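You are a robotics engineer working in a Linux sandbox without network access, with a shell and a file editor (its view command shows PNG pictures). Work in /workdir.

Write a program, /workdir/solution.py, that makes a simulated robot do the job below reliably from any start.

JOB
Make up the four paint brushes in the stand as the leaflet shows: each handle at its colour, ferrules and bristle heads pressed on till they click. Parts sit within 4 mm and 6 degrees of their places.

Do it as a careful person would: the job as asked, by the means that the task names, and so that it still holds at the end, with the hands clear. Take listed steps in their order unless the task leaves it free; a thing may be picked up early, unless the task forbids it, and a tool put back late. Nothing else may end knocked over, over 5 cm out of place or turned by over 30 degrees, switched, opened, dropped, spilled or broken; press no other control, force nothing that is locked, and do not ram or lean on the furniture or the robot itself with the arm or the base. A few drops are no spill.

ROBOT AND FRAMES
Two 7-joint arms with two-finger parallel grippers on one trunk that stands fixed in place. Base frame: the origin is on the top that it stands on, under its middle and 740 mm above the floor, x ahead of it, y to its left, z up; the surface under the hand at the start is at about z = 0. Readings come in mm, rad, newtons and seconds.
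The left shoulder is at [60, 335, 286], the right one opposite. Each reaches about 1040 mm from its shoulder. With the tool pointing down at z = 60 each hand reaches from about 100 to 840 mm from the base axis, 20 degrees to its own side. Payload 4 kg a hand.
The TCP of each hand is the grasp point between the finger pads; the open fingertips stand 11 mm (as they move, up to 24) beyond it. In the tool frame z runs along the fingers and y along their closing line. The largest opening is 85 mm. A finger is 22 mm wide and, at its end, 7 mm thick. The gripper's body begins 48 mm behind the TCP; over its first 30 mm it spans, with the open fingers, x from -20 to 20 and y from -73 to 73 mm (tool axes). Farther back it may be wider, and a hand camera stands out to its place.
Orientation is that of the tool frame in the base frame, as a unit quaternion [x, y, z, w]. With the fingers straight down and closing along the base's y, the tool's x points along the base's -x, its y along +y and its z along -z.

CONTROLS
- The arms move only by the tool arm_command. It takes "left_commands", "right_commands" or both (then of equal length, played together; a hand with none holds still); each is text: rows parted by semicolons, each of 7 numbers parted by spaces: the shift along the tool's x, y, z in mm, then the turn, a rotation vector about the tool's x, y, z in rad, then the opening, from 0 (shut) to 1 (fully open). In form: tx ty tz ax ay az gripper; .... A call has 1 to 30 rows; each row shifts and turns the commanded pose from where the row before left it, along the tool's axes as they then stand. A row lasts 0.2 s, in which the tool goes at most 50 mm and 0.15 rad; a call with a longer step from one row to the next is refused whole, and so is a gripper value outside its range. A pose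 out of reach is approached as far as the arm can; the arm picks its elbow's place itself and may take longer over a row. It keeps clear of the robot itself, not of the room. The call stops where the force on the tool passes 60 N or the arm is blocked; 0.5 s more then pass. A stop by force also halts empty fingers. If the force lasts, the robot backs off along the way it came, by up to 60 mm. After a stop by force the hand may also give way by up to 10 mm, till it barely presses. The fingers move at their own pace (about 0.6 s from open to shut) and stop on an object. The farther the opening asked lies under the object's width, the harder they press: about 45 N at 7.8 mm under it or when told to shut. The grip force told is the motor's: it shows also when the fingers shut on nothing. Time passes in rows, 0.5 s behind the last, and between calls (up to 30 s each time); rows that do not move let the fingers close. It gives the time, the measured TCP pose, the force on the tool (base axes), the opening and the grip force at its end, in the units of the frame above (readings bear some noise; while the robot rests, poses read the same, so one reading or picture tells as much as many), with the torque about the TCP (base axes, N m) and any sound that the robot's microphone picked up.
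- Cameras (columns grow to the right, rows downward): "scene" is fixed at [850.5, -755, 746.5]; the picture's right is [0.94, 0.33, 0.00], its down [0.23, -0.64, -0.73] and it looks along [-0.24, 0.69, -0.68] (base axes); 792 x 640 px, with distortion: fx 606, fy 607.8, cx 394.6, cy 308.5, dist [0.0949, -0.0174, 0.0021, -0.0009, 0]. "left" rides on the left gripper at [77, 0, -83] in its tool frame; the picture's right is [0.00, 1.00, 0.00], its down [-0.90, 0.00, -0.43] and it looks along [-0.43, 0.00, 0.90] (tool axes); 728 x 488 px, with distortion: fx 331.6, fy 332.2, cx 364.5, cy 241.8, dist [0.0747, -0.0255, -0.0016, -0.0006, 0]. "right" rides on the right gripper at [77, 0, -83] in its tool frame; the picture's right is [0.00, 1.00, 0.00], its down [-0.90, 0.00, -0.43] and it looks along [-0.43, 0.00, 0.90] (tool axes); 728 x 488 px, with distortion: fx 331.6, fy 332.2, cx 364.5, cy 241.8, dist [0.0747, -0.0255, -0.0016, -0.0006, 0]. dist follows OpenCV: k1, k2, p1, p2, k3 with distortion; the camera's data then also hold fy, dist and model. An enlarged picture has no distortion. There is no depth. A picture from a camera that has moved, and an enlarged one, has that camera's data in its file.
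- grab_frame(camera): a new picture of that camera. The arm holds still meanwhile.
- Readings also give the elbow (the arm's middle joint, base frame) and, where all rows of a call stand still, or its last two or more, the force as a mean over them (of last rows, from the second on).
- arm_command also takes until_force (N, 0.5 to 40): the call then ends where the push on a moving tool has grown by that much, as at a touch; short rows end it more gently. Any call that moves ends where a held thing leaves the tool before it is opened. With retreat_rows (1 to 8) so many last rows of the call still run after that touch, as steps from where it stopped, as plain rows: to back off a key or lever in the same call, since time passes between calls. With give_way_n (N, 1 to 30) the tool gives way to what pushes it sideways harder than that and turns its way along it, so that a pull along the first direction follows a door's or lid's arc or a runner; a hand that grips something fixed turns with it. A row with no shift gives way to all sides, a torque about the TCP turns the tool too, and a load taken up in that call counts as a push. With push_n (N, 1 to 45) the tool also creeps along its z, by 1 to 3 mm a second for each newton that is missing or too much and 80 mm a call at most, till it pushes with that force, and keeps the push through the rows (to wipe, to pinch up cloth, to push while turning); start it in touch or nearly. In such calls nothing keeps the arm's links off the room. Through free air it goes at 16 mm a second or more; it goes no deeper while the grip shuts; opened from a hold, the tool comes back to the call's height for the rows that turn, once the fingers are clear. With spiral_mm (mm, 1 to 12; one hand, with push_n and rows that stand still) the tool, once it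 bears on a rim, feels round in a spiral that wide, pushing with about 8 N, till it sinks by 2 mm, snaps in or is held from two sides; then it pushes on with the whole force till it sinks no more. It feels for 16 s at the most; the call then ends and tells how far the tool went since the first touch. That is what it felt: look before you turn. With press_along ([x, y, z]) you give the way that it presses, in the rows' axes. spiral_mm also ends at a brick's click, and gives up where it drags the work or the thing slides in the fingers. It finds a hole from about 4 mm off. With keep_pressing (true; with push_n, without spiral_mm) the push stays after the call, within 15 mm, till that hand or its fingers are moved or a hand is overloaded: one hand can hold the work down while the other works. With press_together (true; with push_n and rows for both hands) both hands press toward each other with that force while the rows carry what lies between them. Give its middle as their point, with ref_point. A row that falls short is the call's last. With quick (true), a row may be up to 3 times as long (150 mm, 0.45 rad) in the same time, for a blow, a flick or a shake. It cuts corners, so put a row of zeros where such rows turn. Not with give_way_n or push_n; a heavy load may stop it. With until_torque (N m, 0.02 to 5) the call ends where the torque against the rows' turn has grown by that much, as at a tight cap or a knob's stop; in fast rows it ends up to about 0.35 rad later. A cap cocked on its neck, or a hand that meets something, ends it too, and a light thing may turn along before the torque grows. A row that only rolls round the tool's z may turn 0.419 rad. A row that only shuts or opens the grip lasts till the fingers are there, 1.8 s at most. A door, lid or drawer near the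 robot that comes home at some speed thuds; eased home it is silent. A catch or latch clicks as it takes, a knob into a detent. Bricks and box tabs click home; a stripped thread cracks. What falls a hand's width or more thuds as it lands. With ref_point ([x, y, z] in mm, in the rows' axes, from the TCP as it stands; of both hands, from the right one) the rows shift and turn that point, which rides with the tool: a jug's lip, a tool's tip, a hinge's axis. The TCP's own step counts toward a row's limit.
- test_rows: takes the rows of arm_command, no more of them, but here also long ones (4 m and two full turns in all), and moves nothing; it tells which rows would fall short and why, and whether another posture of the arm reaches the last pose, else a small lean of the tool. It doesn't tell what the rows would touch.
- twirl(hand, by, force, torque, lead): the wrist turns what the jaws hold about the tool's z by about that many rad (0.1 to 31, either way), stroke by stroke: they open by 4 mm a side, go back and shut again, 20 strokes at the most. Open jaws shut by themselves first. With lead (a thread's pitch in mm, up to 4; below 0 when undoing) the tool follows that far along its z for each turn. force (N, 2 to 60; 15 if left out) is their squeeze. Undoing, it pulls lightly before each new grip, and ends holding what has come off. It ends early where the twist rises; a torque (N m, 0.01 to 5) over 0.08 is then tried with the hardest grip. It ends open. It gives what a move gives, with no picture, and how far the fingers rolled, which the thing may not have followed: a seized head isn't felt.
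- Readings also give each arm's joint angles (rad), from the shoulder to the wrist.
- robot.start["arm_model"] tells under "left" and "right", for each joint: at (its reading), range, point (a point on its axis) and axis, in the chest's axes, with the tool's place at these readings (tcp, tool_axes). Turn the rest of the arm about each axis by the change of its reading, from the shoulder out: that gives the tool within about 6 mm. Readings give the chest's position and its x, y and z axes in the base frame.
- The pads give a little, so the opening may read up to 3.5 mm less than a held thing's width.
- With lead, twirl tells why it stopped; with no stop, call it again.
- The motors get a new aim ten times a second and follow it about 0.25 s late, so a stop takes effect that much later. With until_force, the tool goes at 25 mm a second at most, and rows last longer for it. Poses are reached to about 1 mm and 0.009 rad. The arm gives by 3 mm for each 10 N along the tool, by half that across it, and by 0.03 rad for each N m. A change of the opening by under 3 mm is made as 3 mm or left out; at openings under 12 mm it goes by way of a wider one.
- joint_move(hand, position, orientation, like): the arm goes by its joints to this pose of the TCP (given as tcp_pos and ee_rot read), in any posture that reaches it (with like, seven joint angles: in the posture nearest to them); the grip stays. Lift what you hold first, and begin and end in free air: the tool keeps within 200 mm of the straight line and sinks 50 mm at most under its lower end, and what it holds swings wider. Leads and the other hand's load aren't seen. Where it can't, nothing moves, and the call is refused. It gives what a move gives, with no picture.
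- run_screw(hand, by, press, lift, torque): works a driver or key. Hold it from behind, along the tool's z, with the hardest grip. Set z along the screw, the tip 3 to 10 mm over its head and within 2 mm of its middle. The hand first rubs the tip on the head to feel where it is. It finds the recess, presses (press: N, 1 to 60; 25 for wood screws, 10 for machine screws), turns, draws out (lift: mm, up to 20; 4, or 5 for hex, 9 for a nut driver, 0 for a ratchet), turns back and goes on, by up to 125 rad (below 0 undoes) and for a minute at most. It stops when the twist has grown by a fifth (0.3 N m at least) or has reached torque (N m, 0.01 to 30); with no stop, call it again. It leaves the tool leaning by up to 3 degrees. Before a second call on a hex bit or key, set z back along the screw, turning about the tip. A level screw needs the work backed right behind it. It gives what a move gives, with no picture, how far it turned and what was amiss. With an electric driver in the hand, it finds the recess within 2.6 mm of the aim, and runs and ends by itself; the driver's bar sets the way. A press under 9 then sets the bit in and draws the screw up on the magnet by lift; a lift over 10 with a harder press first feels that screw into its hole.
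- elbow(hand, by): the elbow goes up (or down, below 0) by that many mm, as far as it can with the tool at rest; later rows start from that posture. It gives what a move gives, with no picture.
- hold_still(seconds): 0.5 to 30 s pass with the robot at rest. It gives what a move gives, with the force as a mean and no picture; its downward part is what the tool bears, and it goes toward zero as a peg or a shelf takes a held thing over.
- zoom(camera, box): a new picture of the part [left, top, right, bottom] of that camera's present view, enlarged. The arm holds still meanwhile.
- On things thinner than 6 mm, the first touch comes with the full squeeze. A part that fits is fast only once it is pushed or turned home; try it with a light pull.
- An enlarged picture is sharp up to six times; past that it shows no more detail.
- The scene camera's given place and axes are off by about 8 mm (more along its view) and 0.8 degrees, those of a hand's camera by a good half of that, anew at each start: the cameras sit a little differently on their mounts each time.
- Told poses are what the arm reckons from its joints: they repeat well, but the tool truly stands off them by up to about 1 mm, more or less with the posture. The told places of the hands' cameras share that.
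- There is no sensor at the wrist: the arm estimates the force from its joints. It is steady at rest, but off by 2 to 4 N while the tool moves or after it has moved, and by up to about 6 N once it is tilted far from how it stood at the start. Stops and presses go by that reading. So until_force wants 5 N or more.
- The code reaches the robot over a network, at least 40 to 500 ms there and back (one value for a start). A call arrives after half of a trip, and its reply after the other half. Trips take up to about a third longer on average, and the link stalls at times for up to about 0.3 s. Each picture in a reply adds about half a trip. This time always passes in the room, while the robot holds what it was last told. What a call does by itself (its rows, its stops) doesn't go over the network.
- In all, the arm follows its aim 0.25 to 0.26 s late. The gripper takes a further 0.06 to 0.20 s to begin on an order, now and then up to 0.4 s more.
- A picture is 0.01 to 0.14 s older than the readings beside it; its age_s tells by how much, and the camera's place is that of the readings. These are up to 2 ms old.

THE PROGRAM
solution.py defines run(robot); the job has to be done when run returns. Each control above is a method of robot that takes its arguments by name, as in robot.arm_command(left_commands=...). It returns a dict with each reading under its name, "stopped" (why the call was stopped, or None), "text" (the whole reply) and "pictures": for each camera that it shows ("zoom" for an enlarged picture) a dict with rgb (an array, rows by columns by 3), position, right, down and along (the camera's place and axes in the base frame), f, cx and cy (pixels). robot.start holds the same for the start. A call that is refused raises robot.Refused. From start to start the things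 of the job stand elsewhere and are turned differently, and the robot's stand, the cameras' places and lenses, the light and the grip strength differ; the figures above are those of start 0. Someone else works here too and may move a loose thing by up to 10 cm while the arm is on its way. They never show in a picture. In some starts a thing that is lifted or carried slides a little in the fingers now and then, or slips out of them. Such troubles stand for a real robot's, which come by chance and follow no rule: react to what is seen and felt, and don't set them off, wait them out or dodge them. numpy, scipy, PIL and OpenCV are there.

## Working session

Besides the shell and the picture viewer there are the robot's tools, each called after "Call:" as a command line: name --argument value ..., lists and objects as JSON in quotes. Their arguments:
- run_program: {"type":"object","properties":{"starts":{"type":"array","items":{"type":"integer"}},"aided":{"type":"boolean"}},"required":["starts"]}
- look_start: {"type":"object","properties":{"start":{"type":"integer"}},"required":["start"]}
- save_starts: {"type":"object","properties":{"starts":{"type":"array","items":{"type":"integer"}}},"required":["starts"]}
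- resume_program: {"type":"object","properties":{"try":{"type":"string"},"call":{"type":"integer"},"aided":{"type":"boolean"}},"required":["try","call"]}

Start 0 reads:
clock: 0.0
left_tcp_pos: [419.8, 188.1, 366.0]
left_ee_rot: [0.0, 1.0, 0.0, 0.0]
left_contact_force: [0.0, 0.0, 0.0]
left_ft_torque: [0.0, 0.0, 0.0]
left_width: 85.2
left_gripper_force: 0.1
left_joint angles: [-0.016, 0.208, -0.492, 1.461, 0.098, 1.496, 2.667]
left_elbow: [144.0, 336.9, 698.1]
right_tcp_pos: [499.0, -215.8, 299.8]
right_ee_rot: [0.0, 1.0, 0.0, 0.0]
right_contact_force: [0.0, 0.0, 0.0]
right_ft_torque: [0.0, 0.0, 0.0]
right_width: 85.2
right_gripper_force: 0.0
right_joint angles: [-0.384, 0.571, -1.091, 1.417, 0.503, 1.452, 2.443]
right_elbow: [262.9, -421.0, 642.8]
chest position: [-0.0, 0.0, 285.9]
chest axes: [[1.0, 0.0004, 0.0], [-0.0004, 1.0, 0.0], [0.0, 0.0, 1.0]]
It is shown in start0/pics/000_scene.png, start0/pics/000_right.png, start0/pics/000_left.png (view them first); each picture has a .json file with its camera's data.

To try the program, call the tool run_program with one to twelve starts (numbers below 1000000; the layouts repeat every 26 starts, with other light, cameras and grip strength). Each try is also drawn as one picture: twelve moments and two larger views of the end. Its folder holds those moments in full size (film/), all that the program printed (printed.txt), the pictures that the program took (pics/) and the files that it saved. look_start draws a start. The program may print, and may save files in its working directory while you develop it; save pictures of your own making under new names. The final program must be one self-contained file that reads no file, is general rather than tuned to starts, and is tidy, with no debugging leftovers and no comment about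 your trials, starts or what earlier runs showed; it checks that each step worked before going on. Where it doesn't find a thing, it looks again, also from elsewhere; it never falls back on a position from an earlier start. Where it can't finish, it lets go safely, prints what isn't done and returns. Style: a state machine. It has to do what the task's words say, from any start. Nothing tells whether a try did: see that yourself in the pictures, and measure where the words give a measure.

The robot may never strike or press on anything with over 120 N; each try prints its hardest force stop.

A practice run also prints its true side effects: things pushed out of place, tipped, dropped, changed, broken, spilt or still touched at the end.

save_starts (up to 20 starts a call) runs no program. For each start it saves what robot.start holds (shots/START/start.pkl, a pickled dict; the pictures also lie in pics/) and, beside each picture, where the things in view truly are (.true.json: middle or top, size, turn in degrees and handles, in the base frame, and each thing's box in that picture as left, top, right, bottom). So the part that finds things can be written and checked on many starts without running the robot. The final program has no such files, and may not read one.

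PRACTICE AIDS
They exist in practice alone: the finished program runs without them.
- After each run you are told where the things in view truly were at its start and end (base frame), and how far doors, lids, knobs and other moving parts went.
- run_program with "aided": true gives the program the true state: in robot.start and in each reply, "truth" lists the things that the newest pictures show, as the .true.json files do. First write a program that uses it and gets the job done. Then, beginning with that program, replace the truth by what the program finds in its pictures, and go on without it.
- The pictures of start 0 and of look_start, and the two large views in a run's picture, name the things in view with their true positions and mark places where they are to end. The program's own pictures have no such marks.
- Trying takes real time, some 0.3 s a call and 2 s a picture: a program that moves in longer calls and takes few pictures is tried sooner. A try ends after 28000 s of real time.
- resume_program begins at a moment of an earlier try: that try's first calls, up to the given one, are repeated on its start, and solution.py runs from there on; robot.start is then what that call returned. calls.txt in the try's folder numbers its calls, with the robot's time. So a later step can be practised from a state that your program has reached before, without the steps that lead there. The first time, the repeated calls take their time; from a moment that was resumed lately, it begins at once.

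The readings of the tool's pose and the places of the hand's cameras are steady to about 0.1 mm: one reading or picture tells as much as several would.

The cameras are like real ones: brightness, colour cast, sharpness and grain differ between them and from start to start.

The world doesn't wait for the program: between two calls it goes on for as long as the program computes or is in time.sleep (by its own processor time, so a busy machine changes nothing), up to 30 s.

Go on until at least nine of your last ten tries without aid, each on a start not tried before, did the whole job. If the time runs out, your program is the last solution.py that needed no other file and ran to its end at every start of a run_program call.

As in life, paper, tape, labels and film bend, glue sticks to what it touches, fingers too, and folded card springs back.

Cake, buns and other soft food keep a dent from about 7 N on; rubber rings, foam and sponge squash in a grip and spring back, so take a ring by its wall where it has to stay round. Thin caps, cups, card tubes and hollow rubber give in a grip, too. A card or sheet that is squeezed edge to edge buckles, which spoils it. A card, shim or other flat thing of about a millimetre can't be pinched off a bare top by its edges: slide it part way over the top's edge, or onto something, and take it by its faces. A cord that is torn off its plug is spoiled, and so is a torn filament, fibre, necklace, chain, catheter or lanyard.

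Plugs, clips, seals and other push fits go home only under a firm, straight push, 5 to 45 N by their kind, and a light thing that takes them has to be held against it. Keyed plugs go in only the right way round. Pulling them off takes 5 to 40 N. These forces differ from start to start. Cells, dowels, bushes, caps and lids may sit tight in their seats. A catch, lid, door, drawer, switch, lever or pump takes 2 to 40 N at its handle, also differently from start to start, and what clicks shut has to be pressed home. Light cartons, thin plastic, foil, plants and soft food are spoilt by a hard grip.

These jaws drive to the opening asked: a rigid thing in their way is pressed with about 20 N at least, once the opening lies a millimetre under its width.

```bash
cd /workdir; ls -laR . | head -50; cat start0/pics/*.json; nproc; free -g
```

```text
.:
total 16
drwxr-xr-x  4 agent agent 4096 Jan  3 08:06 .
drwxr-xr-x 22 root  root  4096 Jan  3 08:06 ..
drwxr-xr-x  2 agent agent 4096 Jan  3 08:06 pics
drwxr-xr-x  3 agent agent 4096 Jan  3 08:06 start0

./pics:
total 8
drwxr-xr-x 2 agent agent 4096 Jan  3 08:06 .
drwxr-xr-x 4 agent agent 4096 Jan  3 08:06 ..

./start0:
total 12
drwxr-xr-x 3 agent agent 4096 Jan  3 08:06 .
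drwxr-xr-x 4 agent agent 4096 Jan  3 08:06 ..
drwxr-xr-x 2 agent agent 4096 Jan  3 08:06 pics

./start0/pics:
total 1672
drwxr-xr-x 2 agent agent   4096 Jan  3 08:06 .
drwxr-xr-x 3 agent agent   4096 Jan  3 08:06 ..
-rw-r--r-- 1 agent agent    274 Jan  1  1970 000_left.json
-rw-r--r-- 1 agent agent 468579 Jan  1  1970 000_left.png
-rw-r--r-- 1 agent agent    270 Jan  1  1970 000_right.json
-rw-r--r-- 1 agent agent 444594 Jan  1  1970 000_right.png
-rw-r--r-- 1 agent agent    273 Jan  1  1970 000_scene.json
-rw-r--r-- 1 agent agent 772346 Jan  1  1970 000_scene.png
{"position": [342.8, 187.6, 449.6], "right": [0.0012, 1.0, -0.0009], "down": [0.9029, -0.0007, 0.4299], "along": [0.4299, -0.0013, -0.9029], "f": 331.6, "cx": 364.5, "cy": 241.8, "fy": 332.2, "dist": [0.0747, -0.0255, -0.0016, -0.0006, 0], "model": "radial", "age_s": 0.122}{"position": [422.1, -216.3, 383.0], "right": [0.001, 1.0, 0.0008], "down": [0.903, -0.0013, 0.4297], "along": [0.4297, 0.0002, -0.903], "f": 331.6, "cx": 364.5, "cy": 241.8, "fy": 332.2, "dist": [0.0747, -0.0255, -0.0016, -0.0006, 0], "model": "radial", "age_s": 0.123}{"position": [850.5, -755.0, 746.5], "right": [0.9429, 0.333, 0.0], "down": [0.2259, -0.6397, -0.7346], "along": [-0.2446, 0.6927, -0.6785], "f": 606.0, "cx": 394.6, "cy": 308.5, "fy": 607.8, "dist": [0.0949, -0.0174, 0.0021, -0.0009, 0], "model": "radial", "age_s": 0.102}2
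               total        used        free      shared  buff/cache   available
Mem:               3           0           3           0           0           3
Swap:              0           0           0
```

View /workdir/start0/pics/000_scene.png

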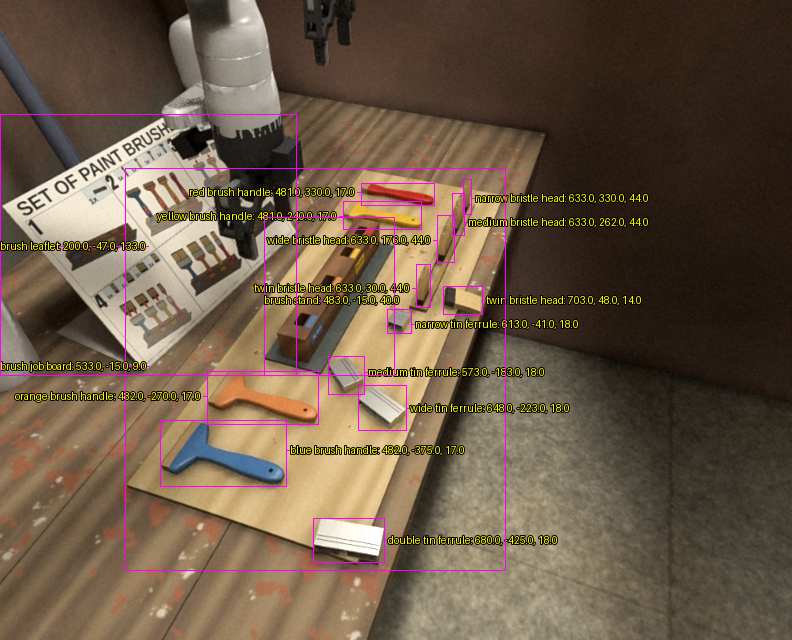

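View /workdir/start0/pics/000_right.png

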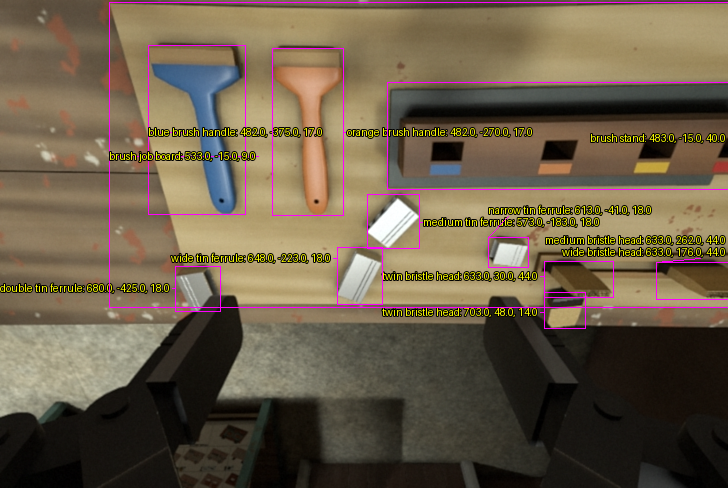

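View /workdir/start0/pics/000_left.png

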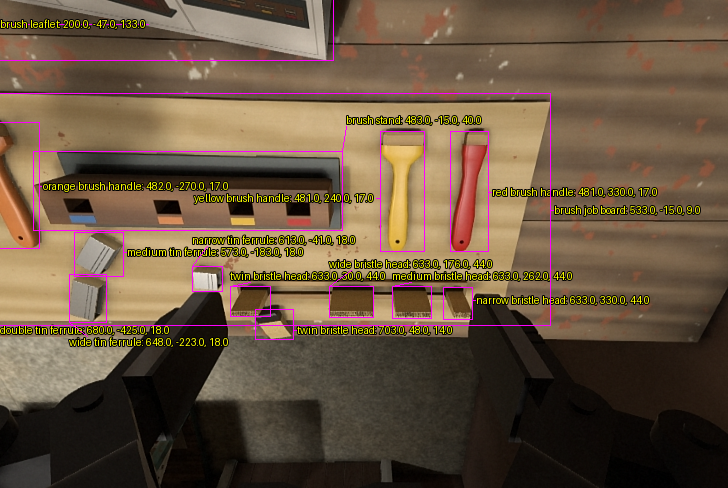

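Call:
save_starts --starts '[0,1,2,3,4,5,6,7,8,9,10,11,12,13,14,15,16,17,18,19]'

```text
shots/0: start.pkl, pics/000_scene.true.json, pics/000_right.true.json, pics/000_left.true.json
shots/1: start.pkl, pics/000_scene.true.json, pics/000_right.true.json, pics/000_left.true.json
shots/2: start.pkl, pics/000_scene.true.json, pics/000_right.true.json, pics/000_left.true.json
shots/3: start.pkl, pics/000_scene.true.json, pics/000_right.true.json, pics/000_left.true.json
shots/4: start.pkl, pics/000_scene.true.json, pics/000_right.true.json, pics/000_left.true.json
shots/5: start.pkl, pics/000_scene.true.json, pics/000_right.true.json, pics/000_left.true.json
shots/6: start.pkl, pics/000_scene.true.json, pics/000_right.true.json, pics/000_left.true.json
shots/7: start.pkl, pics/000_scene.true.json, pics/000_right.true.json, pics/000_left.true.json
shots/8: start.pkl, pics/000_scene.true.json, pics/000_right.true.json, pics/000_left.true.json
shots/9: start.pkl, pics/000_scene.true.json, pics/000_right.true.json, pics/000_left.true.json
shots/10: start.pkl, pics/000_scene.true.json, pics/000_right.true.json, pics/000_left.true.json
shots/11: start.pkl, pics/000_scene.true.json, pics/000_right.true.json, pics/000_left.true.json
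shots/12: start.pkl, pics/000_scene.true.json, pics/000_right.true.json, pics/000_left.true.json
shots/13: start.pkl, pics/000_scene.true.json, pics/000_right.true.json, pics/000_left.true.json
shots/14: start.pkl, pics/000_scene.true.json, pics/000_right.true.json, pics/000_left.true.json
shots/15: start.pkl, pics/000_scene.true.json, pics/000_right.true.json, pics/000_left.true.json
shots/16: start.pkl, pics/000_scene.true.json, pics/000_right.true.json, pics/000_left.true.json
shots/17: start.pkl, pics/000_scene.true.json, pics/000_right.true.json, pics/000_left.true.json
shots/18: start.pkl, pics/000_scene.true.json, pics/000_right.true.json, pics/000_left.true.json
shots/19: start.pkl, pics/000_scene.true.json, pics/000_right.true.json, pics/000_left.true.json
```

```bash
cd /workdir; ls shots shots/0 shots/0/pics; cat shots/0/pics/*scene.true.json; python3 -V; pip list 2>/dev/null
```

```text
shots:
0
1
10
11
12
13
14
15
16
17
18
19
2
3
4
5
6
7
8
9

shots/0:
pics
start.pkl

shots/0/pics:
000_left.json
000_left.png
000_left.true.json
000_right.json
000_right.png
000_right.true.json
000_scene.json
000_scene.png
000_scene.true.json
{"time_s": 0.0, "things": [{"name": "blue brush handle", "centre": [482.0, -375.0, 17.0], "size": [80.0, 17.0, 163.0], "yaw": 90.0, "tilt": 90, "foot_top_z": [8.0, 26.0], "box": [160, 420, 286, 486]}, {"name": "orange brush handle", "centre": [482.0, -270.0, 17.0], "size": [66.0, 17.0, 163.0], "yaw": 90.0, "tilt": 90, "foot_top_z": [8.0, 26.0], "box": [207, 371, 318, 424]}, {"name": "yellow brush handle", "centre": [481.0, 240.0, 17.0], "size": [54.0, 17.0, 163.0], "yaw": 90.0, "tilt": 90, "foot_top_z": [8.0, 26.0], "box": [343, 201, 421, 229]}, {"name": "red brush handle", "centre": [481.0, 330.0, 17.0], "size": [29.0, 17.0, 163.0], "yaw":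 90.0, "tilt": 90, "foot_top_z": [8.0, 26.0], "box": [361, 183, 434, 205]}, {"name": "double tin ferrule", "centre": [680.0, -425.0, 18.0], "size": [80.0, 17.0, 34.0], "yaw": 9.0, "tilt": 90, "foot_top_z": [9.0, 26.0], "box": [313, 518, 384, 562]}, {"name": "twin bristle head", "centre": [633.0, 30.0, 44.0], "size": [36.0, 12.0, 69.0], "yaw": 90.0, "tilt": 0, "foot_top_z": [9.0, 78.0], "box": [416, 264, 430, 307]}, {"name": "twin bristle head", "centre": [703.0, 48.0, 14.0], "size": [36.0, 12.0, 69.0], "yaw": 103.0, "tilt": 106, "foot_top_z": [-3.0, 31.0], "box": [443, 286, 482, 314]}, {"name": "wide tin ferrule", "centre": [648.0, -223.0, 18.0], "size": [66.0, 17.0, 34.0], "yaw": 157.0, "tilt": 90, "foot_top_z": [9.0, 26.0], "box": [358, 385, 406, 430]}, {"name": "wide bristle head", "centre": [633.0, 176.0, 44.0], "size": [61.0, 12.0, 69.0], "yaw": 90.0, "tilt": 0, "foot_top_z": [9.0, 78.0], "box": [437, 215, 454, 262]}, {"name": "medium tin ferrule", "centre": [573.0, -183.0, 18.0], "size": [54.0, 17.0, 34.0], "yaw": 140.0, "tilt": 90, "foot_top_z": [9.0, 26.0], "box": [328, 356, 364, 394]}, {"name": "medium bristle head", "centre": [633.0, 262.0, 44.0], "size": [49.0, 12.0, 69.0], "yaw": 90.0, "tilt": 0, "foot_top_z": [9.0, 78.0], "box": [452, 193, 464, 235]}, {"name": "narrow tin ferrule", "centre": [613.0, -41.0, 18.0], "size": [29.0, 17.0, 34.0], "yaw": 174.0, "tilt": 90, "foot_top_z": [9.0, 26.0], "box": [387, 309, 411, 333]}, {"name": "narrow bristle head", "centre": [633.0, 330.0, 44.0], "size": [24.0, 12.0, 69.0], "yaw": 90.0, "tilt": 0, "foot_top_z": [9.0, 78.0], "box": [463, 179, 471, 214]}, {"name": "brush stand", "centre": [483.0, -15.0, 40.0], "size": [350.0, 100.0, 61.0], "yaw": 90.0, "tilt": 0, "foot_top_z": [9.0, 70.0], "box": [264, 217, 394, 375]}, {"name":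 "brush job board", "centre": [533.0, -15.0, 9.0], "size": [860.0, 330.0, 18.0], "yaw": 90.0, "tilt": 0, "foot_top_z": [0.0, 18.0], "box": [125, 168, 505, 570]}, {"name": "brush leaflet", "centre": [200.0, -47.0, 133.0], "size": [420.0, 193.0, 265.0], "yaw": 82.0, "tilt": 0, "foot_top_z": [0.0, 265.0], "box": [0, 114, 296, 375]}]}Python 3.13.15
```

Call:
save_starts --starts '[20,21,22,23,24,25,26,27,28,29]'

```text
shots/20: start.pkl, pics/000_scene.true.json, pics/000_right.true.json, pics/000_left.true.json
shots/21: start.pkl, pics/000_scene.true.json, pics/000_right.true.json, pics/000_left.true.json
shots/22: start.pkl, pics/000_scene.true.json, pics/000_right.true.json, pics/000_left.true.json
shots/23: start.pkl, pics/000_scene.true.json, pics/000_right.true.json, pics/000_left.true.json
shots/24: start.pkl, pics/000_scene.true.json, pics/000_right.true.json, pics/000_left.true.json
shots/25: start.pkl, pics/000_scene.true.json, pics/000_right.true.json, pics/000_left.true.json
shots/26: start.pkl, pics/000_scene.true.json, pics/000_right.true.json, pics/000_left.true.json
shots/27: start.pkl, pics/000_scene.true.json, pics/000_right.true.json, pics/000_left.true.json
shots/28: start.pkl, pics/000_scene.true.json, pics/000_right.true.json, pics/000_left.true.json
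shots/29: start.pkl, pics/000_scene.true.json, pics/000_right.true.json, pics/000_left.true.json
```

```bash
cd /workdir; cat > show.py <<'E'
import json,sys,glob
for s in range(30):
    th={}
    for c in ['scene','left','right']:
        d=json.load(open(f'shots/{s}/pics/000_{c}.true.json'))
        for t in d['things']:
            th[(t['name'],tuple(t['centre']))]=t
    print('--',s)
    for t in th.values():
        print('  ',t['name'],t['centre'],t['size'],t['yaw'],t['tilt'],t['foot_top_z'], {k:v for k,v in t.items() if k not in('name','centre','size','yaw','tilt','foot_top_z','box')} or '')
E
python3 show.py | sed 's/\.0//g' > all.txt; head -120 all.txt; python3 -c "
import pickle
d=pickle.load(open('shots/0/start.pkl','rb'))
for k,v in d.items():
    if k!='pictures': print(k,v)
print({k:v for k,v in d['pictures']['left'].items() if k!='rgb'})
import cv2,scipy,numpy;print(cv2.__version__,scipy.__version__,numpy.__version__)
"
```

```text
-- 0
   blue brush handle [482, -375, 17] [80, 17, 163] 90 90 [8, 26] 
   orange brush handle [482, -270, 17] [66, 17, 163] 90 90 [8, 26] 
   yellow brush handle [481, 240, 17] [54, 17, 163] 90 90 [8, 26] 
   red brush handle [481, 330, 17] [29, 17, 163] 90 90 [8, 26] 
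   double tin ferrule [680, -425, 18] [80, 17, 34] 9 90 [9, 26] 
   twin bristle head [633, 30, 44] [36, 12, 69] 90 0 [9, 78] 
   twin bristle head [703, 48, 14] [36, 12, 69] 103 106 [-3, 31] 
   wide tin ferrule [648, -223, 18] [66, 17, 34] 157 90 [9, 26] 
   wide bristle head [633, 176, 44] [61, 12, 69] 90 0 [9, 78] 
   medium tin ferrule [573, -183, 18] [54, 17, 34] 140 90 [9, 26] 
   medium bristle head [633, 262, 44] [49, 12, 69] 90 0 [9, 78] 
   narrow tin ferrule [613, -41, 18] [29, 17, 34] 174 90 [9, 26] 
   narrow bristle head [633, 330, 44] [24, 12, 69] 90 0 [9, 78] 
   brush stand [483, -15, 40] [350, 100, 61] 90 0 [9, 70] 
   brush job board [533, -15, 9] [860, 330, 18] 90 0 [0, 18] 
   brush leaflet [200, -47, 133] [420, 193, 265] 82 0 [0, 265] 
-- 1
   blue brush handle [532, -325, 17] [80, 17, 163] 90 90 [8, 26] 
   orange brush handle [532, -220, 17] [66, 17, 163] 90 90 [8, 26] 
   yellow brush handle [532, 290, 17] [54, 17, 163] 90 90 [8, 26] 
   red brush handle [532, 380, 17] [29, 17, 163] 90 90 [8, 26] 
   double tin ferrule [693, -365, 18] [80, 17, 34] 10 90 [9, 26] 
   twin bristle head [729, 93, 15] [36, 12, 69] 164 90 [9, 21] 
   twin bristle head [624, 208, 15] [36, 12, 69] -120 90 [9, 21] 
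   wide tin ferrule [662, -195, 18] [66, 17, 34] -119 90 [9, 26] 
   wide bristle head [683, 226, 44] [61, 12, 69] 90 0 [9, 78] 
   medium tin ferrule [683, -120, 26] [54, 17, 34] 90 0 [9, 43] 
   medium bristle head [683, 312, 44] [49, 12, 69] 90 0 [9, 78] 
   narrow tin ferrule [762, 16, 13] [29, 17, 34] -8 90 [0, 27] 
   narrow bristle head [683, 379, 44] [24, 12, 69] 90 0 [9, 78] 
   brush leaflet [244, -22, 133] [420, 193, 265] 74 0 [0, 265] 
   brush stand [533, 35, 40] [350, 100, 61] 90 0 [9, 70] 
   brush job board [583, 35, 9] [860, 330, 18] 90 0 [0, 18] 
-- 2
   blue brush handle [676, -278, 17] [80, 17, 163] 135 90 [8, 26] 
   orange brush handle [602, -204, 17] [66, 17, 163] 135 90 [8, 26] 
   yellow brush handle [241, 157, 17] [54, 17, 163] 135 90 [8, 26] 
   red brush handle [178, 220, 17] [29, 17, 163] 135 90 [8, 26] 
   double tin ferrule [843, -150, 18] [80, 17, 34] -63 90 [9, 26] 
   twin bristle head [497, 115, 44] [36, 12, 69] 135 0 [9, 78] 
   twin bristle head [363, 143, 15] [36, 12, 69] -143 90 [9, 21] 
   wide tin ferrule [664, -80, 18] [66, 17, 34] -150 90 [9, 26] 
   wide bristle head [394, 218, 44] [61, 12, 69] 135 0 [9, 78] 
   medium tin ferrule [596, -62, 18] [54, 17, 34] 89 90 [9, 26] 
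   medium bristle head [333, 279, 44] [49, 12, 69] 135 0 [9, 78] 
   narrow tin ferrule [653, 47, 18] [29, 17, 34] 157 90 [9, 26] 
   narrow bristle head [285, 327, 44] [24, 12, 69] 135 0 [9, 78] 
   brush leaflet [278, -220, 133] [420, 193, 265] 133 0 [0, 265] 
   brush stand [423, -23, 40] [350, 100, 61] 135 0 [9, 70] 
   brush job board [458, 13, 9] [860, 330, 18] 135 0 [0, 18] 
-- 3
   blue brush handle [482, -375, 17] [80, 17, 163] 90 90 [8, 26] 
   orange brush handle [482, -270, 17] [66, 17, 163] 90 90 [8, 26] 
   yellow brush handle [482, 240, 17] [54, 17, 163] 90 90 [8, 26] 
   red brush handle [482, 330, 17] [29, 17, 163] 90 90 [8, 26] 
   double tin ferrule [622, -424, 18] [80, 17, 34] 73 90 [9, 26] 
   twin bristle head [692, 43, 15] [36, 12, 69] 16 90 [9, 21] 
   twin bristle head [702, 128, 14] [36, 12, 69] -38 81 [0, 29] 
   wide tin ferrule [614, -251, 18] [66, 17, 34] 167 90 [9, 26] 
   wide bristle head [633, 176, 44] [61, 12, 69] 90 0 [9, 78] 
   medium tin ferrule [597, -146, 18] [54, 17, 34] -85 90 [9, 26] 
   medium bristle head [633, 262, 44] [49, 12, 69] 90 0 [9, 78] 
   narrow tin ferrule [678, -104, 18] [29, 17, 34] -2 90 [9, 26] 
   narrow bristle head [633, 329, 44] [24, 12, 69] 90 0 [9, 78] 
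   brush stand [483, -15, 40] [350, 100, 61] 90 0 [9, 70] 
   brush job board [533, -15, 9] [860, 330, 18] 90 0 [0, 18] 
   brush leaflet [192, 20, 133] [420, 193, 265] 89 0 [0, 265] 
-- 4
   blue brush handle [217, -181, 17] [80, 17, 163] 45 90 [8, 26] 
   orange brush handle [291, -107, 17] [66, 17, 163] 45 90 [8, 26] 
   yellow brush handle [652, 253, 17] [54, 17, 163] 45 90 [8, 26] 
   red brush handle [715, 317, 17] [29, 17, 163] 45 90 [8, 26] 
   double tin ferrule [343, -340, 18] [80, 17, 34] -32 90 [9, 26] 
   twin bristle head [632, -45, 15] [36, 12, 69] 106 90 [9, 21] 
   twin bristle head [697, 19, 15] [36, 12, 69] -18 90 [9, 21] 
   wide tin ferrule [402, -211, 26] [66, 17, 34] 45 0 [9, 43] 
   wide bristle head [713, 101, 44] [61, 12, 69] 45 0 [9, 78] 
   medium tin ferrule [453, -79, 18] [54, 17, 34] -109 90 [9, 26] 
   medium bristle head [774, 162, 44] [49, 12, 69] 45 0 [9, 78] 
   narrow tin ferrule [561, -96, 18] [29, 17, 34] -67 90 [9, 26] 
   narrow bristle head [822, 209, 44] [24, 12, 69] 45 0 [9, 78] 
   brush leaflet [381, 342, 133] [420, 193, 265] 43 0 [0, 265] 
   brush stand [472, 72, 40] [350, 100, 61] 45 0 [9, 70] 
   brush job board [508, 37, 9] [860, 330, 18] 45 0 [0, 18] 
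-- 5
   blue brush handle [482, -375, 17] [80, 17, 163] 90 90 [8, 26] 
   orange brush handle [482, -270, 17] [66, 17, 163] 90 90 [8, 26] 
   yellow brush handle [481, 240, 17] [54, 17, 163] 90 90 [8, 26] 
   red brush handle [481, 330, 17] [29, 17, 163] 90 90 [8, 26] 
   double tin ferrule [640, -419, 18] [80, 17, 34] 119 90 [9, 26] 
   twin bristle head [689, 49, 15] [36, 12, 69] 138 90 [9, 21] 
   twin bristle head [584, 161, 15] [36, 12, 69] -7 90 [9, 21] 
   wide tin ferrule [639, -238, 18] [66, 17, 34] 15 90 [9, 26] 
   wide bristle head [633, 176, 44] [61, 12, 69] 90 0 [9, 78] 
   medium tin ferrule [694, -138, 18] [54, 17, 34] 132 90 [9, 26] 
   medium bristle head [633, 262, 44] [49, 12, 69] 90 0 [9, 78] 
   narrow tin ferrule [654, -44, 18] [29, 17, 34] 107 90 [9, 26] 
   narrow bristle head [633, 330, 44] [24, 12, 69] 90 0 [9, 78] 
   brush leaflet [218, 24, 133] [420, 193, 265] 94 0 [0, 265] 
   brush stand [483, -15, 40] [350, 100, 61] 90 0 [9, 70] 
   brush job board [533, -15, 9] [860, 330, 18] 90 0 [0, 18] 
-- 6
   blue brush handle [712, -243, 17] [80, 17, 163] 135 90 [8, 26] 
   orange brush handle [637, -169, 17] [66, 17, 163] 135 90 [8, 26] 
   yellow brush handle [277, 192, 17] [54, 17, 163] 135 90 [8, 26] 
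   red brush handle [213, 256, 17] [29, 17, 163] 135 90 [8, 26] 
   double tin ferrule [840, -76, 18] [80, 17, 34] 52 90 [9, 26] 
   twin bristle head [533, 150, 44] [36, 12, 69] 135 0 [9, 78] 
   twin bristle head [480, 270, 15] [36, 12, 69] 24 90 [9, 21] 
   wide tin ferrule [769, -45, 18] [66, 17, 34] 22 90 [9, 26] 
   wide bristle head [429, 254, 44] [61, 12, 69] 135 0 [9, 78] 
   medium tin ferrule [744, 38, 16] [54, 17, 34] 137 118 [0, 32] 
   medium bristle head [368, 315, 44] [49, 12, 69] 135 0 [9, 78] 
   narrow tin ferrule [668, 74, 18] [29, 17, 34] 45 90 [9, 26] 
   narrow bristle head [321, 362, 44] [24, 12, 69] 135 0 [9, 78] 
   brush stand [458, 13, 40] [350, 100, 61] 135 0 [9, 70] 
   brush leaflet [308, -234, 133] [420, 193, 265] 139 0 [0, 265] 
   brush job board [494, 48, 9] [860, 330, 18] 135 0 [0, 18] 
-- 7
stopped None
text clock: 0.0
left_tcp_pos: [419.8, 188.1, 366.0]
left_ee_rot: [0.0, 1.0, 0.0, 0.0]
left_contact_force: [0.0, 0.0, 0.0]
left_ft_torque: [0.0, 0.0, 0.0]
left_width: 85.2
left_gripper_force: 0.1
left_joint angles: [-0.016, 0.208, -0.492, 1.461, 0.098, 1.496, 2.667]
left_elbow: [144.0, 336.9, 698.1]
right_tcp_pos: [499.0, -215.8, 299.8]
right_ee_rot: [0.0, 1.0, 0.0, 0.0]
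right_contact_force: [0.0, 0.0, 0.0]
right_ft_torque: [0.0, 0.0, 0.0]
right_width: 85.2
right_gripper_force: 0.0
right_joint angles: [-0.384, 0.571, -1.091, 1.417, 0.503, 1.452, 2.443]
right_elbow: [262.9, -421.0, 642.8]
chest position: [-0.0, 0.0, 285.9]
chest axes: [[1.0, 0.0004, 0.0], [-0.0004, 1.0, 0.0], [0.0, 0.0, 1.0]]
clock 0.0
left_tcp_pos [419.8, 188.1, 366.0]
left_ee_rot [0.0, 1.0, 0.0, 0.0]
left_contact_force [0.0, 0.0, 0.0]
left_ft_torque [0.0, 0.0, 0.0]
left_width 85.2
left_gripper_force 0.1
left_joint angles [-0.016, 0.208, -0.492, 1.461, 0.098, 1.496, 2.667]
left_elbow [144.0, 336.9, 698.1]
right_tcp_pos [499.0, -215.8, 299.8]
right_ee_rot [0.0, 1.0, 0.0, 0.0]
right_contact_force [0.0, 0.0, 0.0]
right_ft_torque [0.0, 0.0, 0.0]
right_width 85.2
right_gripper_force 0.0
right_joint angles [-0.384, 0.571, -1.091, 1.417, 0.503, 1.452, 2.443]
right_elbow [262.9, -421.0, 642.8]
chest position [-0.0, 0.0, 285.9]
chest axes [[1.0, 0.0004, 0.0], [-0.0004, 1.0, 0.0], [0.0, 0.0, 1.0]]
arm_model {'left': {'at': [-0.01484, 0.20752, -0.49166, 1.46119, 0.09774, 1.49627, 2.66686], 'range': [[-3.05433, 3.05433], [-2.19911, 2.19911], [-3.05433, 3.05433], [0.03491, 2.53073], [-3.05433, 3.05433], [-2.04204, 2.04204], [-3.05433, 3.05433]], 'point': [[60.0, 330.0, -128.3], [59.9, 335.4, 0.0], [103.2, 342.4, 205.9], [143.7, 337.4, 412.4], [325.7, 236.7, 397.7], [419.5, 188.2, 389.9], [419.6, 188.0, 222.4]], 'axis': [[0.0, 0.0, -1.0], [-0.0149, 0.9999, 0.0], [0.2061, 0.0031, 0.9785], [0.4488, 0.8883, -0.0973], [0.8869, -0.4561, -0.0736], [0.4573, 0.8893, 0.0], [0.0008, -0.0003, -1.0]], 'slides': [False, False, False, False, False, False, False], 'tcp': [419.7, 187.9, 80.4], 'tool_axes': [[-1.0, 0.0002, -0.0008], [0.0002, 1.0, -0.0003], [0.0008, -0.0003, -1.0]]}, 'right': {'at': [-0.3838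, 0.57002, -1.09066, 1.41703, 0.50283, 1.45194, 2.44381], 'range': [[-3.05433, 3.05433], [-2.19911, 2.19911], [-3.05433, 3.05433], [0.03491, 2.53073], [-3.05433, 3.05433], [-2.04204, 2.04204], [-3.05433, 3.05433]], 'point': [[60.0, -330.0, -128.3], [58.0, -335.0, 0.0], [160.9, -383.4, 177.1], [262.8, -421.4, 357.3], [418.2, -284.0, 335.9], [498.7, -216.2, 323.4], [498.7, -216.0, 156.0]], 'axis': [[0.0, 0.0, 1.0], [0.3745, 0.9272, 0.0], [-0.5004, 0.2021, -0.8419], [-0.5194, 0.7079, 0.4787], [-0.7611, -0.6379, 0.1174], [-0.6423, 0.7665, 0.0001], [-0.0008, -0.0008, 1.0]], 'slides': [False, False, False, False, False, False, False], 'tcp': [498.8, -215.9, 13.9], 'tool_axes': [[-1.0, 0.0002, -0.0008], [0.0002, 1.0, 0.0008], [0.0008, 0.0008, -1.0]]}}
{'position': array([342.8, 187.6, 449.6]), 'right': array([ 1.2e-03,  1.0e+00, -9.0e-04]), 'down': array([ 9.029e-01, -7.000e-04,  4.299e-01]), 'along': array([ 0.4299, -0.0013, -0.9029]), 'f': 331.6, 'cx': 364.5, 'cy': 241.8, 'fy': 332.2, 'dist': array([ 0.0747, -0.0255, -0.0016, -0.0006,  0.    ]), 'model': 'radial', 'age_s': 0.122}
4.12.0 1.16.1 2.3.5
```

```bash
cd /workdir; cat > show2.py <<'E'
import json,sys,glob,pickle,numpy as np
for s in range(30):
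    th={}
    for c in ['scene','left','right']:
        d=json.load(open(f'shots/{s}/pics/000_{c}.true.json'))
        for t in d['things']:
            th[(t['name'],tuple(t['centre']))]=t
    st=[t for t in th.values() if t['name']=='brush stand'][0]
    lf=[t for t in th.values() if t['name']=='brush leaflet'][0]
    a=np.radians(st['yaw']-90); R=np.array([[np.cos(a),np.sin(a)],[-np.sin(a),np.cos(a)]])
    d=pickle.load(open(f'shots/{s}/start.pkl','rb'))
    print('--',s,'stand',st['centre'],st['yaw'],'L',d['left_tcp_pos'],'R',d['right_tcp_pos'],'cam',d['pictures']['scene']['position'], d['chest position'])
    out=[]
    for t in th.values():
        if t['name'] in('brush stand','brush job board'): continue
        p=R@(np.array(t['centre'][:2])-st['centre'][:2])
        nm=''.join(w[:3] for w in t['name'].split())
        if 'handle' in t['name'] and s>0 and t['tilt']==90 and abs(p[0]+1)<2 and t['yaw']==st['yaw']:
            out.append(f"{nm[:3]}:{p[1]:.0f}/{t['size'][0]:.0f}");continue
        if t['tilt']==0 and 'leaf' not in t['name']:
            out.append(f"{nm}:UP({p[0]:.0f},{p[1]:.0f})");continue
        out.append(f"{nm}({p[0]:.0f},{p[1]:.0f},{t['centre'][2]:.0f}|{(t['yaw']-st['yaw']+90+180)%360-180:.0f},{t['tilt']}|r{np.hypot(*t['centre'][:2]):.0f})")
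    print('   ',' '.join(out))
E
python3 show2.py
```

```text
-- 0 stand [483.0, -15.0, 40.0] 90.0 L [419.8, 188.1, 366.0] R [499.0, -215.8, 299.8] cam [ 850.5 -755.   746.5] [-0.0, 0.0, 285.9]
    blubruhan(-1,-360,17|90,90|r611) orabruhan(-1,-255,17|90,90|r552) yelbruhan(-2,255,17|90,90|r538) redbruhan(-2,345,17|90,90|r583) doutinfer(197,-410,18|9,90|r802) twibrihea:UP(150,45) twibrihea(220,63,14|103,106|r705) widtinfer(165,-208,18|157,90|r685) widbrihea:UP(150,191) medtinfer(90,-168,18|140,90|r602) medbrihea:UP(150,277) nartinfer(130,-26,18|174,90|r614) narbrihea:UP(150,345) brulea(-283,-32,133|82,0|r205)
-- 1 stand [533.0, 35.0, 40.0] 90.0 L [399.7, 227.6, 362.9] R [445.1, -116.7, 328.7] cam [1042.6  657.8  637.9] [0.2, -0.0, 285.8]
    blu:-360/80 ora:-255/66 yel:255/54 red:345/29 doutinfer(160,-400,18|10,90|r783) twibrihea(196,58,15|164,90|r735) twibrihea(91,173,15|-120,90|r658) widtinfer(129,-230,18|-119,90|r690) widbrihea:UP(150,191) medtinfer:UP(150,-155) medbrihea:UP(150,277) nartinfer(229,-19,13|-8,90|r762) narbrihea:UP(150,344) brulea(-289,-57,133|74,0|r245)
-- 2 stand [423.0, -23.0, 40.0] 135.0 L [448.5, 306.4, 295.7] R [442.4, -128.3, 294.0] cam [1043.3 -104.6  930.5] [-0.0, -0.0, 285.7]
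    blu:-359/80 ora:-255/66 yel:256/54 red:345/29 doutinfer(207,-387,18|-108,90|r856) twibrihea:UP(150,45) twibrihea(75,160,15|172,90|r390) widtinfer(130,-211,18|165,90|r669) widbrihea:UP(150,191) medtinfer(95,-150,18|44,90|r599) medbrihea:UP(150,277) nartinfer(212,-113,18|112,90|r655) narbrihea:UP(150,345) brulea(-242,-37,133|88,0|r355)
-- 3 stand [483.0, -15.0, 40.0] 90.0 L [477.2, 261.1, 351.1] R [432.2, -157.2, 350.9] cam [857.7 469.8 930.3] [-0.1, 0.1, 285.7]
    blu:-360/80 ora:-255/66 yel:255/54 red:345/29 doutinfer(139,-409,18|73,90|r753) twibrihea(209,58,15|16,90|r693) twibrihea(219,143,14|-38,81|r714) widtinfer(131,-236,18|167,90|r663) widbrihea:UP(150,191) medtinfer(114,-131,18|-85,90|r615) medbrihea:UP(150,277) nartinfer(195,-89,18|-2,90|r686) narbrihea:UP(150,344) brulea(-291,35,133|89,0|r193)
-- 4 stand [472.0, 72.0, 40.0] 45.0 L [378.7, 261.3, 367.9] R [441.5, -128.7, 305.9] cam [ 482.  -727.6  782.6] [-0.0, -0.1, 285.8]
    blu:-359/80 ora:-255/66 yel:255/54 red:345/29 doutinfer(200,-383,18|13,90|r483) twibrihea(196,30,15|151,90|r634) twibrihea(197,122,15|27,90|r697) widtinfer:UP(151,-250) widbrihea:UP(150,191) medtinfer(93,-120,18|-64,90|r460) medbrihea:UP(150,277) nartinfer(182,-56,18|-22,90|r569) narbrihea:UP(151,344) brulea(-255,127,133|88,0|r512)
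-- 5 stand [483.0, -15.0, 40.0] 90.0 L [407.0, 214.6, 287.2] R [433.5, -152.0, 347.7] cam [830.3 450.6 955.6] [0.1, -0.0, 285.9]
    blu:-360/80 ora:-255/66 yel:255/54 red:345/29 doutinfer(157,-404,18|119,90|r765) twibrihea(206,64,15|138,90|r691) twibrihea(101,176,15|-7,90|r606) widtinfer(156,-223,18|15,90|r682) widbrihea:UP(150,191) medtinfer(211,-123,18|132,90|r708) medbrihea:UP(150,277) nartinfer(171,-29,18|107,90|r655) narbrihea:UP(150,345) brulea(-265,39,133|94,0|r219)
-- 6 stand [458.0, 13.0, 40.0] 135.0 L [361.0, 284.8, 344.2] R [373.8, -43.7, 345.2] cam [1317.8 -121.9 1192.3] [0.1, 0.1, 285.8]
    blu:-361/80 ora:-255/66 yel:255/54 red:345/29 doutinfer(207,-333,18|7,90|r843) twibrihea:UP(150,44) twibrihea(197,166,15|-21,90|r551) widtinfer(179,-261,18|-23,90|r770) widbrihea:UP(150,191) medtinfer(220,-185,16|92,118|r745) medbrihea:UP(150,277) nartinfer(192,-105,18|0,90|r672) narbrihea:UP(150,344) brulea(-281,-69,133|94,0|r387)
-- 7 stand [472.0, 72.0, 40.0] 45.0 L [470.9, 272.3, 351.0] R [432.4, -155.9, 329.4] cam [ 530.7 -771.7  694.5] [0.1, -0.1, 286.0]
    blu:-359/80 ora:-255/66 yel:255/54 red:345/29 doutinfer(185,-325,18|-30,90|r472) twibrihea:UP(151,45) twibrihea(210,104,15|166,90|r694) widtinfer(147,-231,18|155,90|r457) widbrihea:UP(150,191) medtinfer(124,-157,18|67,90|r467) medbrihea:UP(150,277) nartinfer(192,-42,18|-90,90|r585) narbrihea:UP(151,344) brulea(-275,-49,133|99,0|r336)
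-- 8 stand [472.0, 72.0, 40.0] 45.0 L [471.2, 270.4, 304.9] R [432.8, -156.0, 282.9] cam [1198.4  117.7  862.7] [-0.0, 0.1, 285.7]
    blu:-359/80 ora:-255/66 yel:255/54 red:345/29 doutinfer(183,-400,18|62,90|r466) twibrihea(227,63,13|-102,78|r678) twibrihea(224,122,13|154,98|r717) widtinfer(132,-261,18|92,90|r433) widbrihea:UP(150,191) medtinfer(191,-184,18|107,90|r515) medbrihea:UP(150,277) nartinfer(206,-68,18|8,90|r583) narbrihea:UP(151,344) brulea(-243,-28,133|90,0|r359)
-- 9 stand [472.0, 72.0, 40.0] 45.0 L [459.2, 290.2, 358.7] R [438.8, -137.9, 306.0] cam [1178.6   85.6  865.5] [0.2, -0.1, 285.7]
    blu:-359/80 ora:-255/66 yel:255/54 red:345/29 doutinfer(202,-394,18|35,90|r484) twibrihea:UP(187,30) twibrihea(192,83,15|-9,90|r667) widtinfer(144,-236,18|80,90|r452) widbrihea:UP(150,191) medtinfer(202,-144,18|145,90|r541) medbrihea:UP(150,277) nartinfer(168,-55,18|81,90|r559) narbrihea:UP(151,344) brulea(-250,69,133|84,0|r455)
-- 10 stand [458.0, 13.0, 40.0] 135.0 L [511.8, 399.1, 281.8] R [452.3, -82.3, 280.2] cam [1289.1  151.4  718. ] [-0.0, 0.1, 285.8]
    blu:-361/80 ora:-255/66 yel:255/54 red:345/29 doutinfer(211,-371,18|-167,90|r875) twibrihea:UP(150,44) twibrihea(205,96,15|66,90|r581) widtinfer(126,-284,18|176,90|r755) widbrihea:UP(150,191) medtinfer(197,-185,18|-101,90|r728) medbrihea:UP(150,277) nartinfer(78,-125,18|-135,90|r602) narbrihea:UP(150,344) brulea(-267,18,133|99,0|r304)
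-- 11 stand [472.0, 72.0, 40.0] 45.0 L [529.1, 336.3, 276.3] R [449.2, -98.2, 288.5] cam [1141.3  118.9  893.5] [0.0, 0.1, 286.0]
    blu:-359/80 ora:-255/66 yel:255/54 red:345/29 doutinfer(151,-421,18|-167,90|r435) twibrihea(196,29,15|172,90|r633) twibrihea(93,121,15|104,90|r630) widtinfer(173,-242,18|102,90|r477) widbrihea:UP(150,191) medtinfer(214,-128,18|-68,90|r559) medbrihea:UP(150,277) nartinfer(190,-33,18|-40,90|r589) narbrihea:UP(151,344) brulea(-264,115,133|95,0|r500)
-- 12 stand [483.0, -15.0, 40.0] 90.0 L [415.7, 196.3, 298.0] R [446.4, -111.8, 330.9] cam [1020.1  541.8 1203.5] [0.2, -0.1, 285.9]
    blu:-360/80 ora:-255/66 yel:255/54 red:345/29 doutinfer(191,-336,18|151,90|r760) twibrihea(210,52,15|114,90|r694) twibrihea(101,166,15|173,90|r603) widtinfer(131,-245,18|90,90|r667) widbrihea:UP(150,191) medtinfer(134,-133,18|10,90|r635) medbrihea:UP(150,277) nartinfer(180,-32,18|-72,90|r665) narbrihea:UP(150,344) brulea(-291,-8,133|84,0|r193)
-- 13 stand [483.0, -15.0, 40.0] 90.0 L [427.1, 172.6, 313.3] R [434.3, -150.5, 337.9] cam [1012.3 -782.2  646.8] [0.0, 0.1, 285.9]
    blu:-360/80 ora:-255/66 yel:255/54 red:345/29 doutinfer(151,-415,18|-61,90|r766) twibrihea:UP(150,44) twibrihea(208,61,15|61,90|r693) widtinfer(134,-229,18|-40,90|r663) widbrihea:UP(150,191) medtinfer(194,-141,18|-171,90|r695) medbrihea:UP(150,277) nartinfer(121,-70,18|3,90|r610) narbrihea:UP(150,344) brulea(-289,-16,133|91,0|r196)
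-- 14 stand [472.0, 72.0, 40.0] 45.0 L [397.7, 230.8, 348.3] R [435.6, -146.9, 321.8] cam [1192.3  242.3  791.2] [-0.0, 0.1, 285.8]
    blu:-359/80 ora:-255/66 yel:255/54 red:345/29 doutinfer(184,-403,18|2,90|r467) twibrihea:UP(125,35) twibrihea(190,73,15|4,90|r658) widtinfer(161,-253,18|57,90|r463) widbrihea:UP(150,191) medtinfer(107,-140,18|-97,90|r461) medbrihea:UP(150,277) nartinfer(149,-23,18|129,90|r563) narbrihea:UP(150,345) brulea(-245,59,133|87,0|r445)
-- 15 stand [472.0, 72.0, 40.0] 45.0 L [464.2, 282.1, 285.1] R [419.6, -188.0, 358.0] cam [1237.3   75.2  800.9] [-0.1, 0.0, 285.8]
    blu:-359/80 ora:-255/66 yel:255/54 red:345/29 doutinfer(184,-361,18|54,90|r467) twibrihea:UP(151,45) twibrihea(205,71,15|157,90|r667) widtinfer(144,-216,18|67,90|r459) widbrihea:UP(150,191) medtinfer(174,-136,18|-55,90|r520) medbrihea:UP(150,277) nartinfer(125,-71,18|9,90|r514) narbrihea:UP(151,344) brulea(-262,113,133|86,0|r498)
-- 16 stand [458.0, 13.0, 40.0] 135.0 L [382.9, 255.4, 348.2] R [443.7, -120.6, 277.4] cam [1180.3 -100.   912.9] [-0.0, 0.1, 285.8]
    blu:-361/80 ora:-255/66 yel:255/54 red:345/29 doutinfer(110,-400,18|96,90|r841) twibrihea:UP(150,44) twibrihea(218,60,14|166,96|r607) widtinfer:UP(150,-250) widbrihea:UP(150,191) medtinfer(183,-155,18|-30,90|r698) medbrihea:UP(150,277) nartinfer(206,-88,18|135,90|r673) narbrihea:UP(150,344) brulea(-243,8,133|91,0|r319)
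-- 17 stand [483.0, -15.0, 40.0] 90.0 L [396.9, 232.7, 310.5] R [424.7, -176.2, 354.0] cam [1001.4 -466.8  968.9] [0.1, 0.1, 285.9]
    blu:-360/80 ora:-255/66 yel:255/54 red:345/29 doutinfer(210,-424,18|158,90|r820) twibrihea(204,28,15|27,90|r687) twibrihea(223,112,13|77,106|r713) widtinfer:UP(150,-250) widbrihea:UP(150,191) medtinfer(211,-200,18|141,90|r727) medbrihea:UP(150,277) nartinfer(79,-139,18|87,90|r583) narbrihea:UP(150,345) brulea(-257,38,133|89,0|r227)
-- 18 stand [483.0, -15.0, 40.0] 90.0 L [420.6, 186.8, 321.0] R [433.9, -154.1, 280.9] cam [ 924.3 -587.   853.2] [0.2, -0.0, 285.7]
    blu:-360/80 ora:-255/66 yel:255/54 red:345/29 doutinfer(121,-355,18|-70,90|r708) twibrihea(198,91,15|30,90|r685) twibrihea(202,152,15|-93,90|r699) widtinfer(132,-228,18|-33,90|r661) widbrihea:UP(150,191) medtinfer(105,-174,18|-163,90|r618) medbrihea:UP(150,277) nartinfer(157,-113,18|78,90|r653) narbrihea:UP(150,345) brulea(-292,-8,133|90,0|r192)
-- 19 stand [458.0, 13.0, 40.0] 135.0 L [431.2, 331.1, 283.9] R [356.9, -514.5, 346.6] cam [1256.3 -325.8  726.7] [-0.1, -0.0, 286.0]
    blu:-361/80 ora:-255/66 yel:255/54 red:345/29 doutinfer(140,-421,18|-67,90|r875) twibrihea:UP(173,76) twibrihea(201,120,15|5,90|r568) widtinfer(157,-266,18|34,90|r760) widbrihea:UP(150,191) medtinfer(117,-175,18|11,90|r665) medbrihea:UP(150,277) nartinfer(158,-120,18|-136,90|r656) narbrihea:UP(150,344) brulea(-257,3,133|88,0|r321)
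-- 20 stand [472.0, 72.0, 40.0] 45.0 L [463.1, 286.0, 326.8] R [367.3, -77.6, 330.8] cam [ 120.3 -950.1 1027.6] [-0.1, -0.0, 286.0]
    blu:-359/80 ora:-255/66 yel:255/54 red:345/29 doutinfer(161,-414,18|-154,90|r445) twibrihea(196,50,15|172,90|r647) twibrihea(199,165,15|156,90|r732) widtinfer(178,-245,18|-29,90|r482) widbrihea:UP(150,191) medtinfer:UP(151,-155) medbrihea:UP(150,277) nartinfer(160,-37,18|131,90|r563) narbrihea:UP(151,344) brulea(-237,-98,133|91,0|r290)
-- 21 stand [483.0, -15.0, 40.0] 90.0 L [411.2, 204.7, 295.4] R [427.8, -168.6, 277.2] cam [ 953.5 -653.5  852.4] [0.0, -0.0, 286.1]
    blu:-360/80 ora:-255/66 yel:255/54 red:345/29 doutinfer(137,-421,18|-95,90|r758) twibrihea(220,82,13|3,91|r706) twibrihea(207,155,15|174,90|r704) widtinfer(164,-237,18|140,90|r694) widbrihea:UP(150,191) medtinfer(128,-135,18|85,90|r629) medbrihea:UP(150,277) nartinfer(166,-38,18|-126,90|r651) narbrihea:UP(150,345) brulea(-270,12,133|87,0|r213)
-- 22 stand [483.0, -15.0, 40.0] 90.0 L [408.5, 211.2, 290.0] R [434.6, -149.7, 290.8] cam [1187.  -615.3  664. ] [-0.1, 0.1, 285.8]
    blu:-360/80 ora:-255/66 yel:255/54 red:345/29 doutinfer(139,-379,18|-17,90|r736) twibrihea(210,87,15|125,90|r697) twibrihea(227,158,13|-109,78|r724) widtinfer(133,-249,18|12,90|r670) widbrihea:UP(150,191) medtinfer(184,-193,18|-2,90|r699) medbrihea:UP(150,277) nartinfer(112,-120,18|168,90|r610) narbrihea:UP(150,345) brulea(-258,46,133|87,0|r227)
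-- 23 stand [483.0, -15.0, 40.0] 90.0 L [429.0, 165.2, 335.9] R [359.2, -111.6, 356.6] cam [1179.3 -927.2  898.2] [0.1, -0.0, 285.8]
    blu:-360/80 ora:-255/66 yel:255/54 red:345/29 doutinfer(199,-351,18|-142,90|r774) twibrihea(210,50,15|-81,90|r694) twibrihea(193,109,15|-6,90|r683) widtinfer(136,-257,18|155,90|r676) widbrihea:UP(150,191) medtinfer(189,-174,18|-134,90|r698) medbrihea:UP(150,277) nartinfer(140,-24,18|176,90|r624) narbrihea:UP(150,345) brulea(-265,6,133|89,0|r218)
-- 24 stand [483.0, -15.0, 40.0] 90.0 L [519.8, 263.4, 291.1] R [360.3, -108.0, 364.7] cam [1043.3 -669.8  670.7] [-0.0, -0.1, 285.7]
    blu:-360/80 ora:-255/66 yel:255/54 red:345/29 doutinfer(180,-366,18|70,90|r765) twibrihea(193,88,15|4,90|r680) twibrihea(89,131,15|-52,90|r584) widtinfer(148,-278,18|-86,90|r696) widbrihea:UP(150,191) medtinfer(162,-182,18|89,90|r674) medbrihea:UP(150,277) nartinfer(190,-116,18|-53,90|r686) narbrihea:UP(150,344) brulea(-282,53,133|88,0|r205)
-- 25 stand [423.0, -23.0, 40.0] 135.0 L [406.7, 214.4, 341.5] R [438.6, -138.6, 277.2] cam [1575.1 -466.4  817.9] [-0.0, 0.0, 285.7]
    blu:-359/80 ora:-255/66 yel:256/54 red:345/29 doutinfer(187,-441,16|-78,92|r890) twibrihea(194,72,15|175,90|r535) twibrihea(115,112,15|-1,90|r447) widtinfer(177,-238,18|-82,90|r720) widbrihea:UP(150,191) medtinfer:UP(151,-155) medbrihea:UP(150,277) nartinfer(91,-138,18|118,90|r588) narbrihea:UP(150,345) brulea(-257,-14,133|91,0|r330)
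-- 26 stand [483.0, -15.0, 40.0] 90.0 L [430.6, 161.8, 338.4] R [413.7, -200.5, 344.9] cam [1144.6  446.3  764.7] [0.1, -0.1, 285.7]
    blu:-360/80 ora:-255/66 yel:255/54 red:345/29 doutinfer(197,-410,18|9,90|r802) twibrihea:UP(150,44) twibrihea(220,63,14|103,106|r705) widtinfer(165,-208,18|157,90|r685) widbrihea:UP(150,191) medtinfer(90,-168,18|140,90|r602) medbrihea:UP(150,277) nartinfer(130,-26,18|174,90|r614) narbrihea:UP(150,344) brulea(-283,-32,133|82,0|r205)
-- 27 stand [533.0, 35.0, 40.0] 90.0 L [395.2, 234.7, 368.2] R [434.7, -149.8, 307.7] cam [1253.4  439.2  653.2] [0.1, -0.1, 285.9]
    blu:-360/80 ora:-255/66 yel:255/54 red:345/29 doutinfer(160,-400,18|10,90|r783) twibrihea(196,58,15|164,90|r735) twibrihea(90,173,15|-120,90|r657) widtinfer(129,-230,18|-119,90|r690) widbrihea:UP(150,191) medtinfer:UP(150,-155) medbrihea:UP(150,277) nartinfer(229,-19,13|-8,90|r762) narbrihea:UP(150,345) brulea(-289,-56,133|74,0|r245)
-- 28 stand [423.0, -23.0, 40.0] 135.0 L [477.1, 260.2, 338.3] R [356.7, -118.1, 371.6] cam [1181.1 -190.8  783.3] [-0.1, 0.1, 285.8]
    blu:-359/80 ora:-255/66 yel:256/54 red:345/29 doutinfer(207,-387,18|-109,90|r856) twibrihea:UP(150,45) twibrihea(75,160,15|172,90|r390) widtinfer(130,-211,18|165,90|r669) widbrihea:UP(150,191) medtinfer(95,-150,18|44,90|r599) medbrihea:UP(150,277) nartinfer(212,-113,18|112,90|r655) narbrihea:UP(150,345) brulea(-242,-37,133|88,0|r355)
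-- 29 stand [483.0, -15.0, 40.0] 90.0 L [393.5, 239.0, 356.3] R [364.7, -92.3, 355.1] cam [1007.5 -667.1  795.7] [0.1, -0.0, 285.7]
    blu:-360/80 ora:-255/66 yel:255/54 red:345/29 doutinfer(139,-409,18|73,90|r753) twibrihea(209,58,15|16,90|r693) twibrihea(219,143,14|-38,81|r714) widtinfer(131,-236,18|167,90|r663) widbrihea:UP(150,191) medtinfer(114,-131,18|-85,90|r615) medbrihea:UP(150,277) nartinfer(195,-89,18|-2,90|r686) narbrihea:UP(150,344) brulea(-291,35,133|89,0|r193)
```

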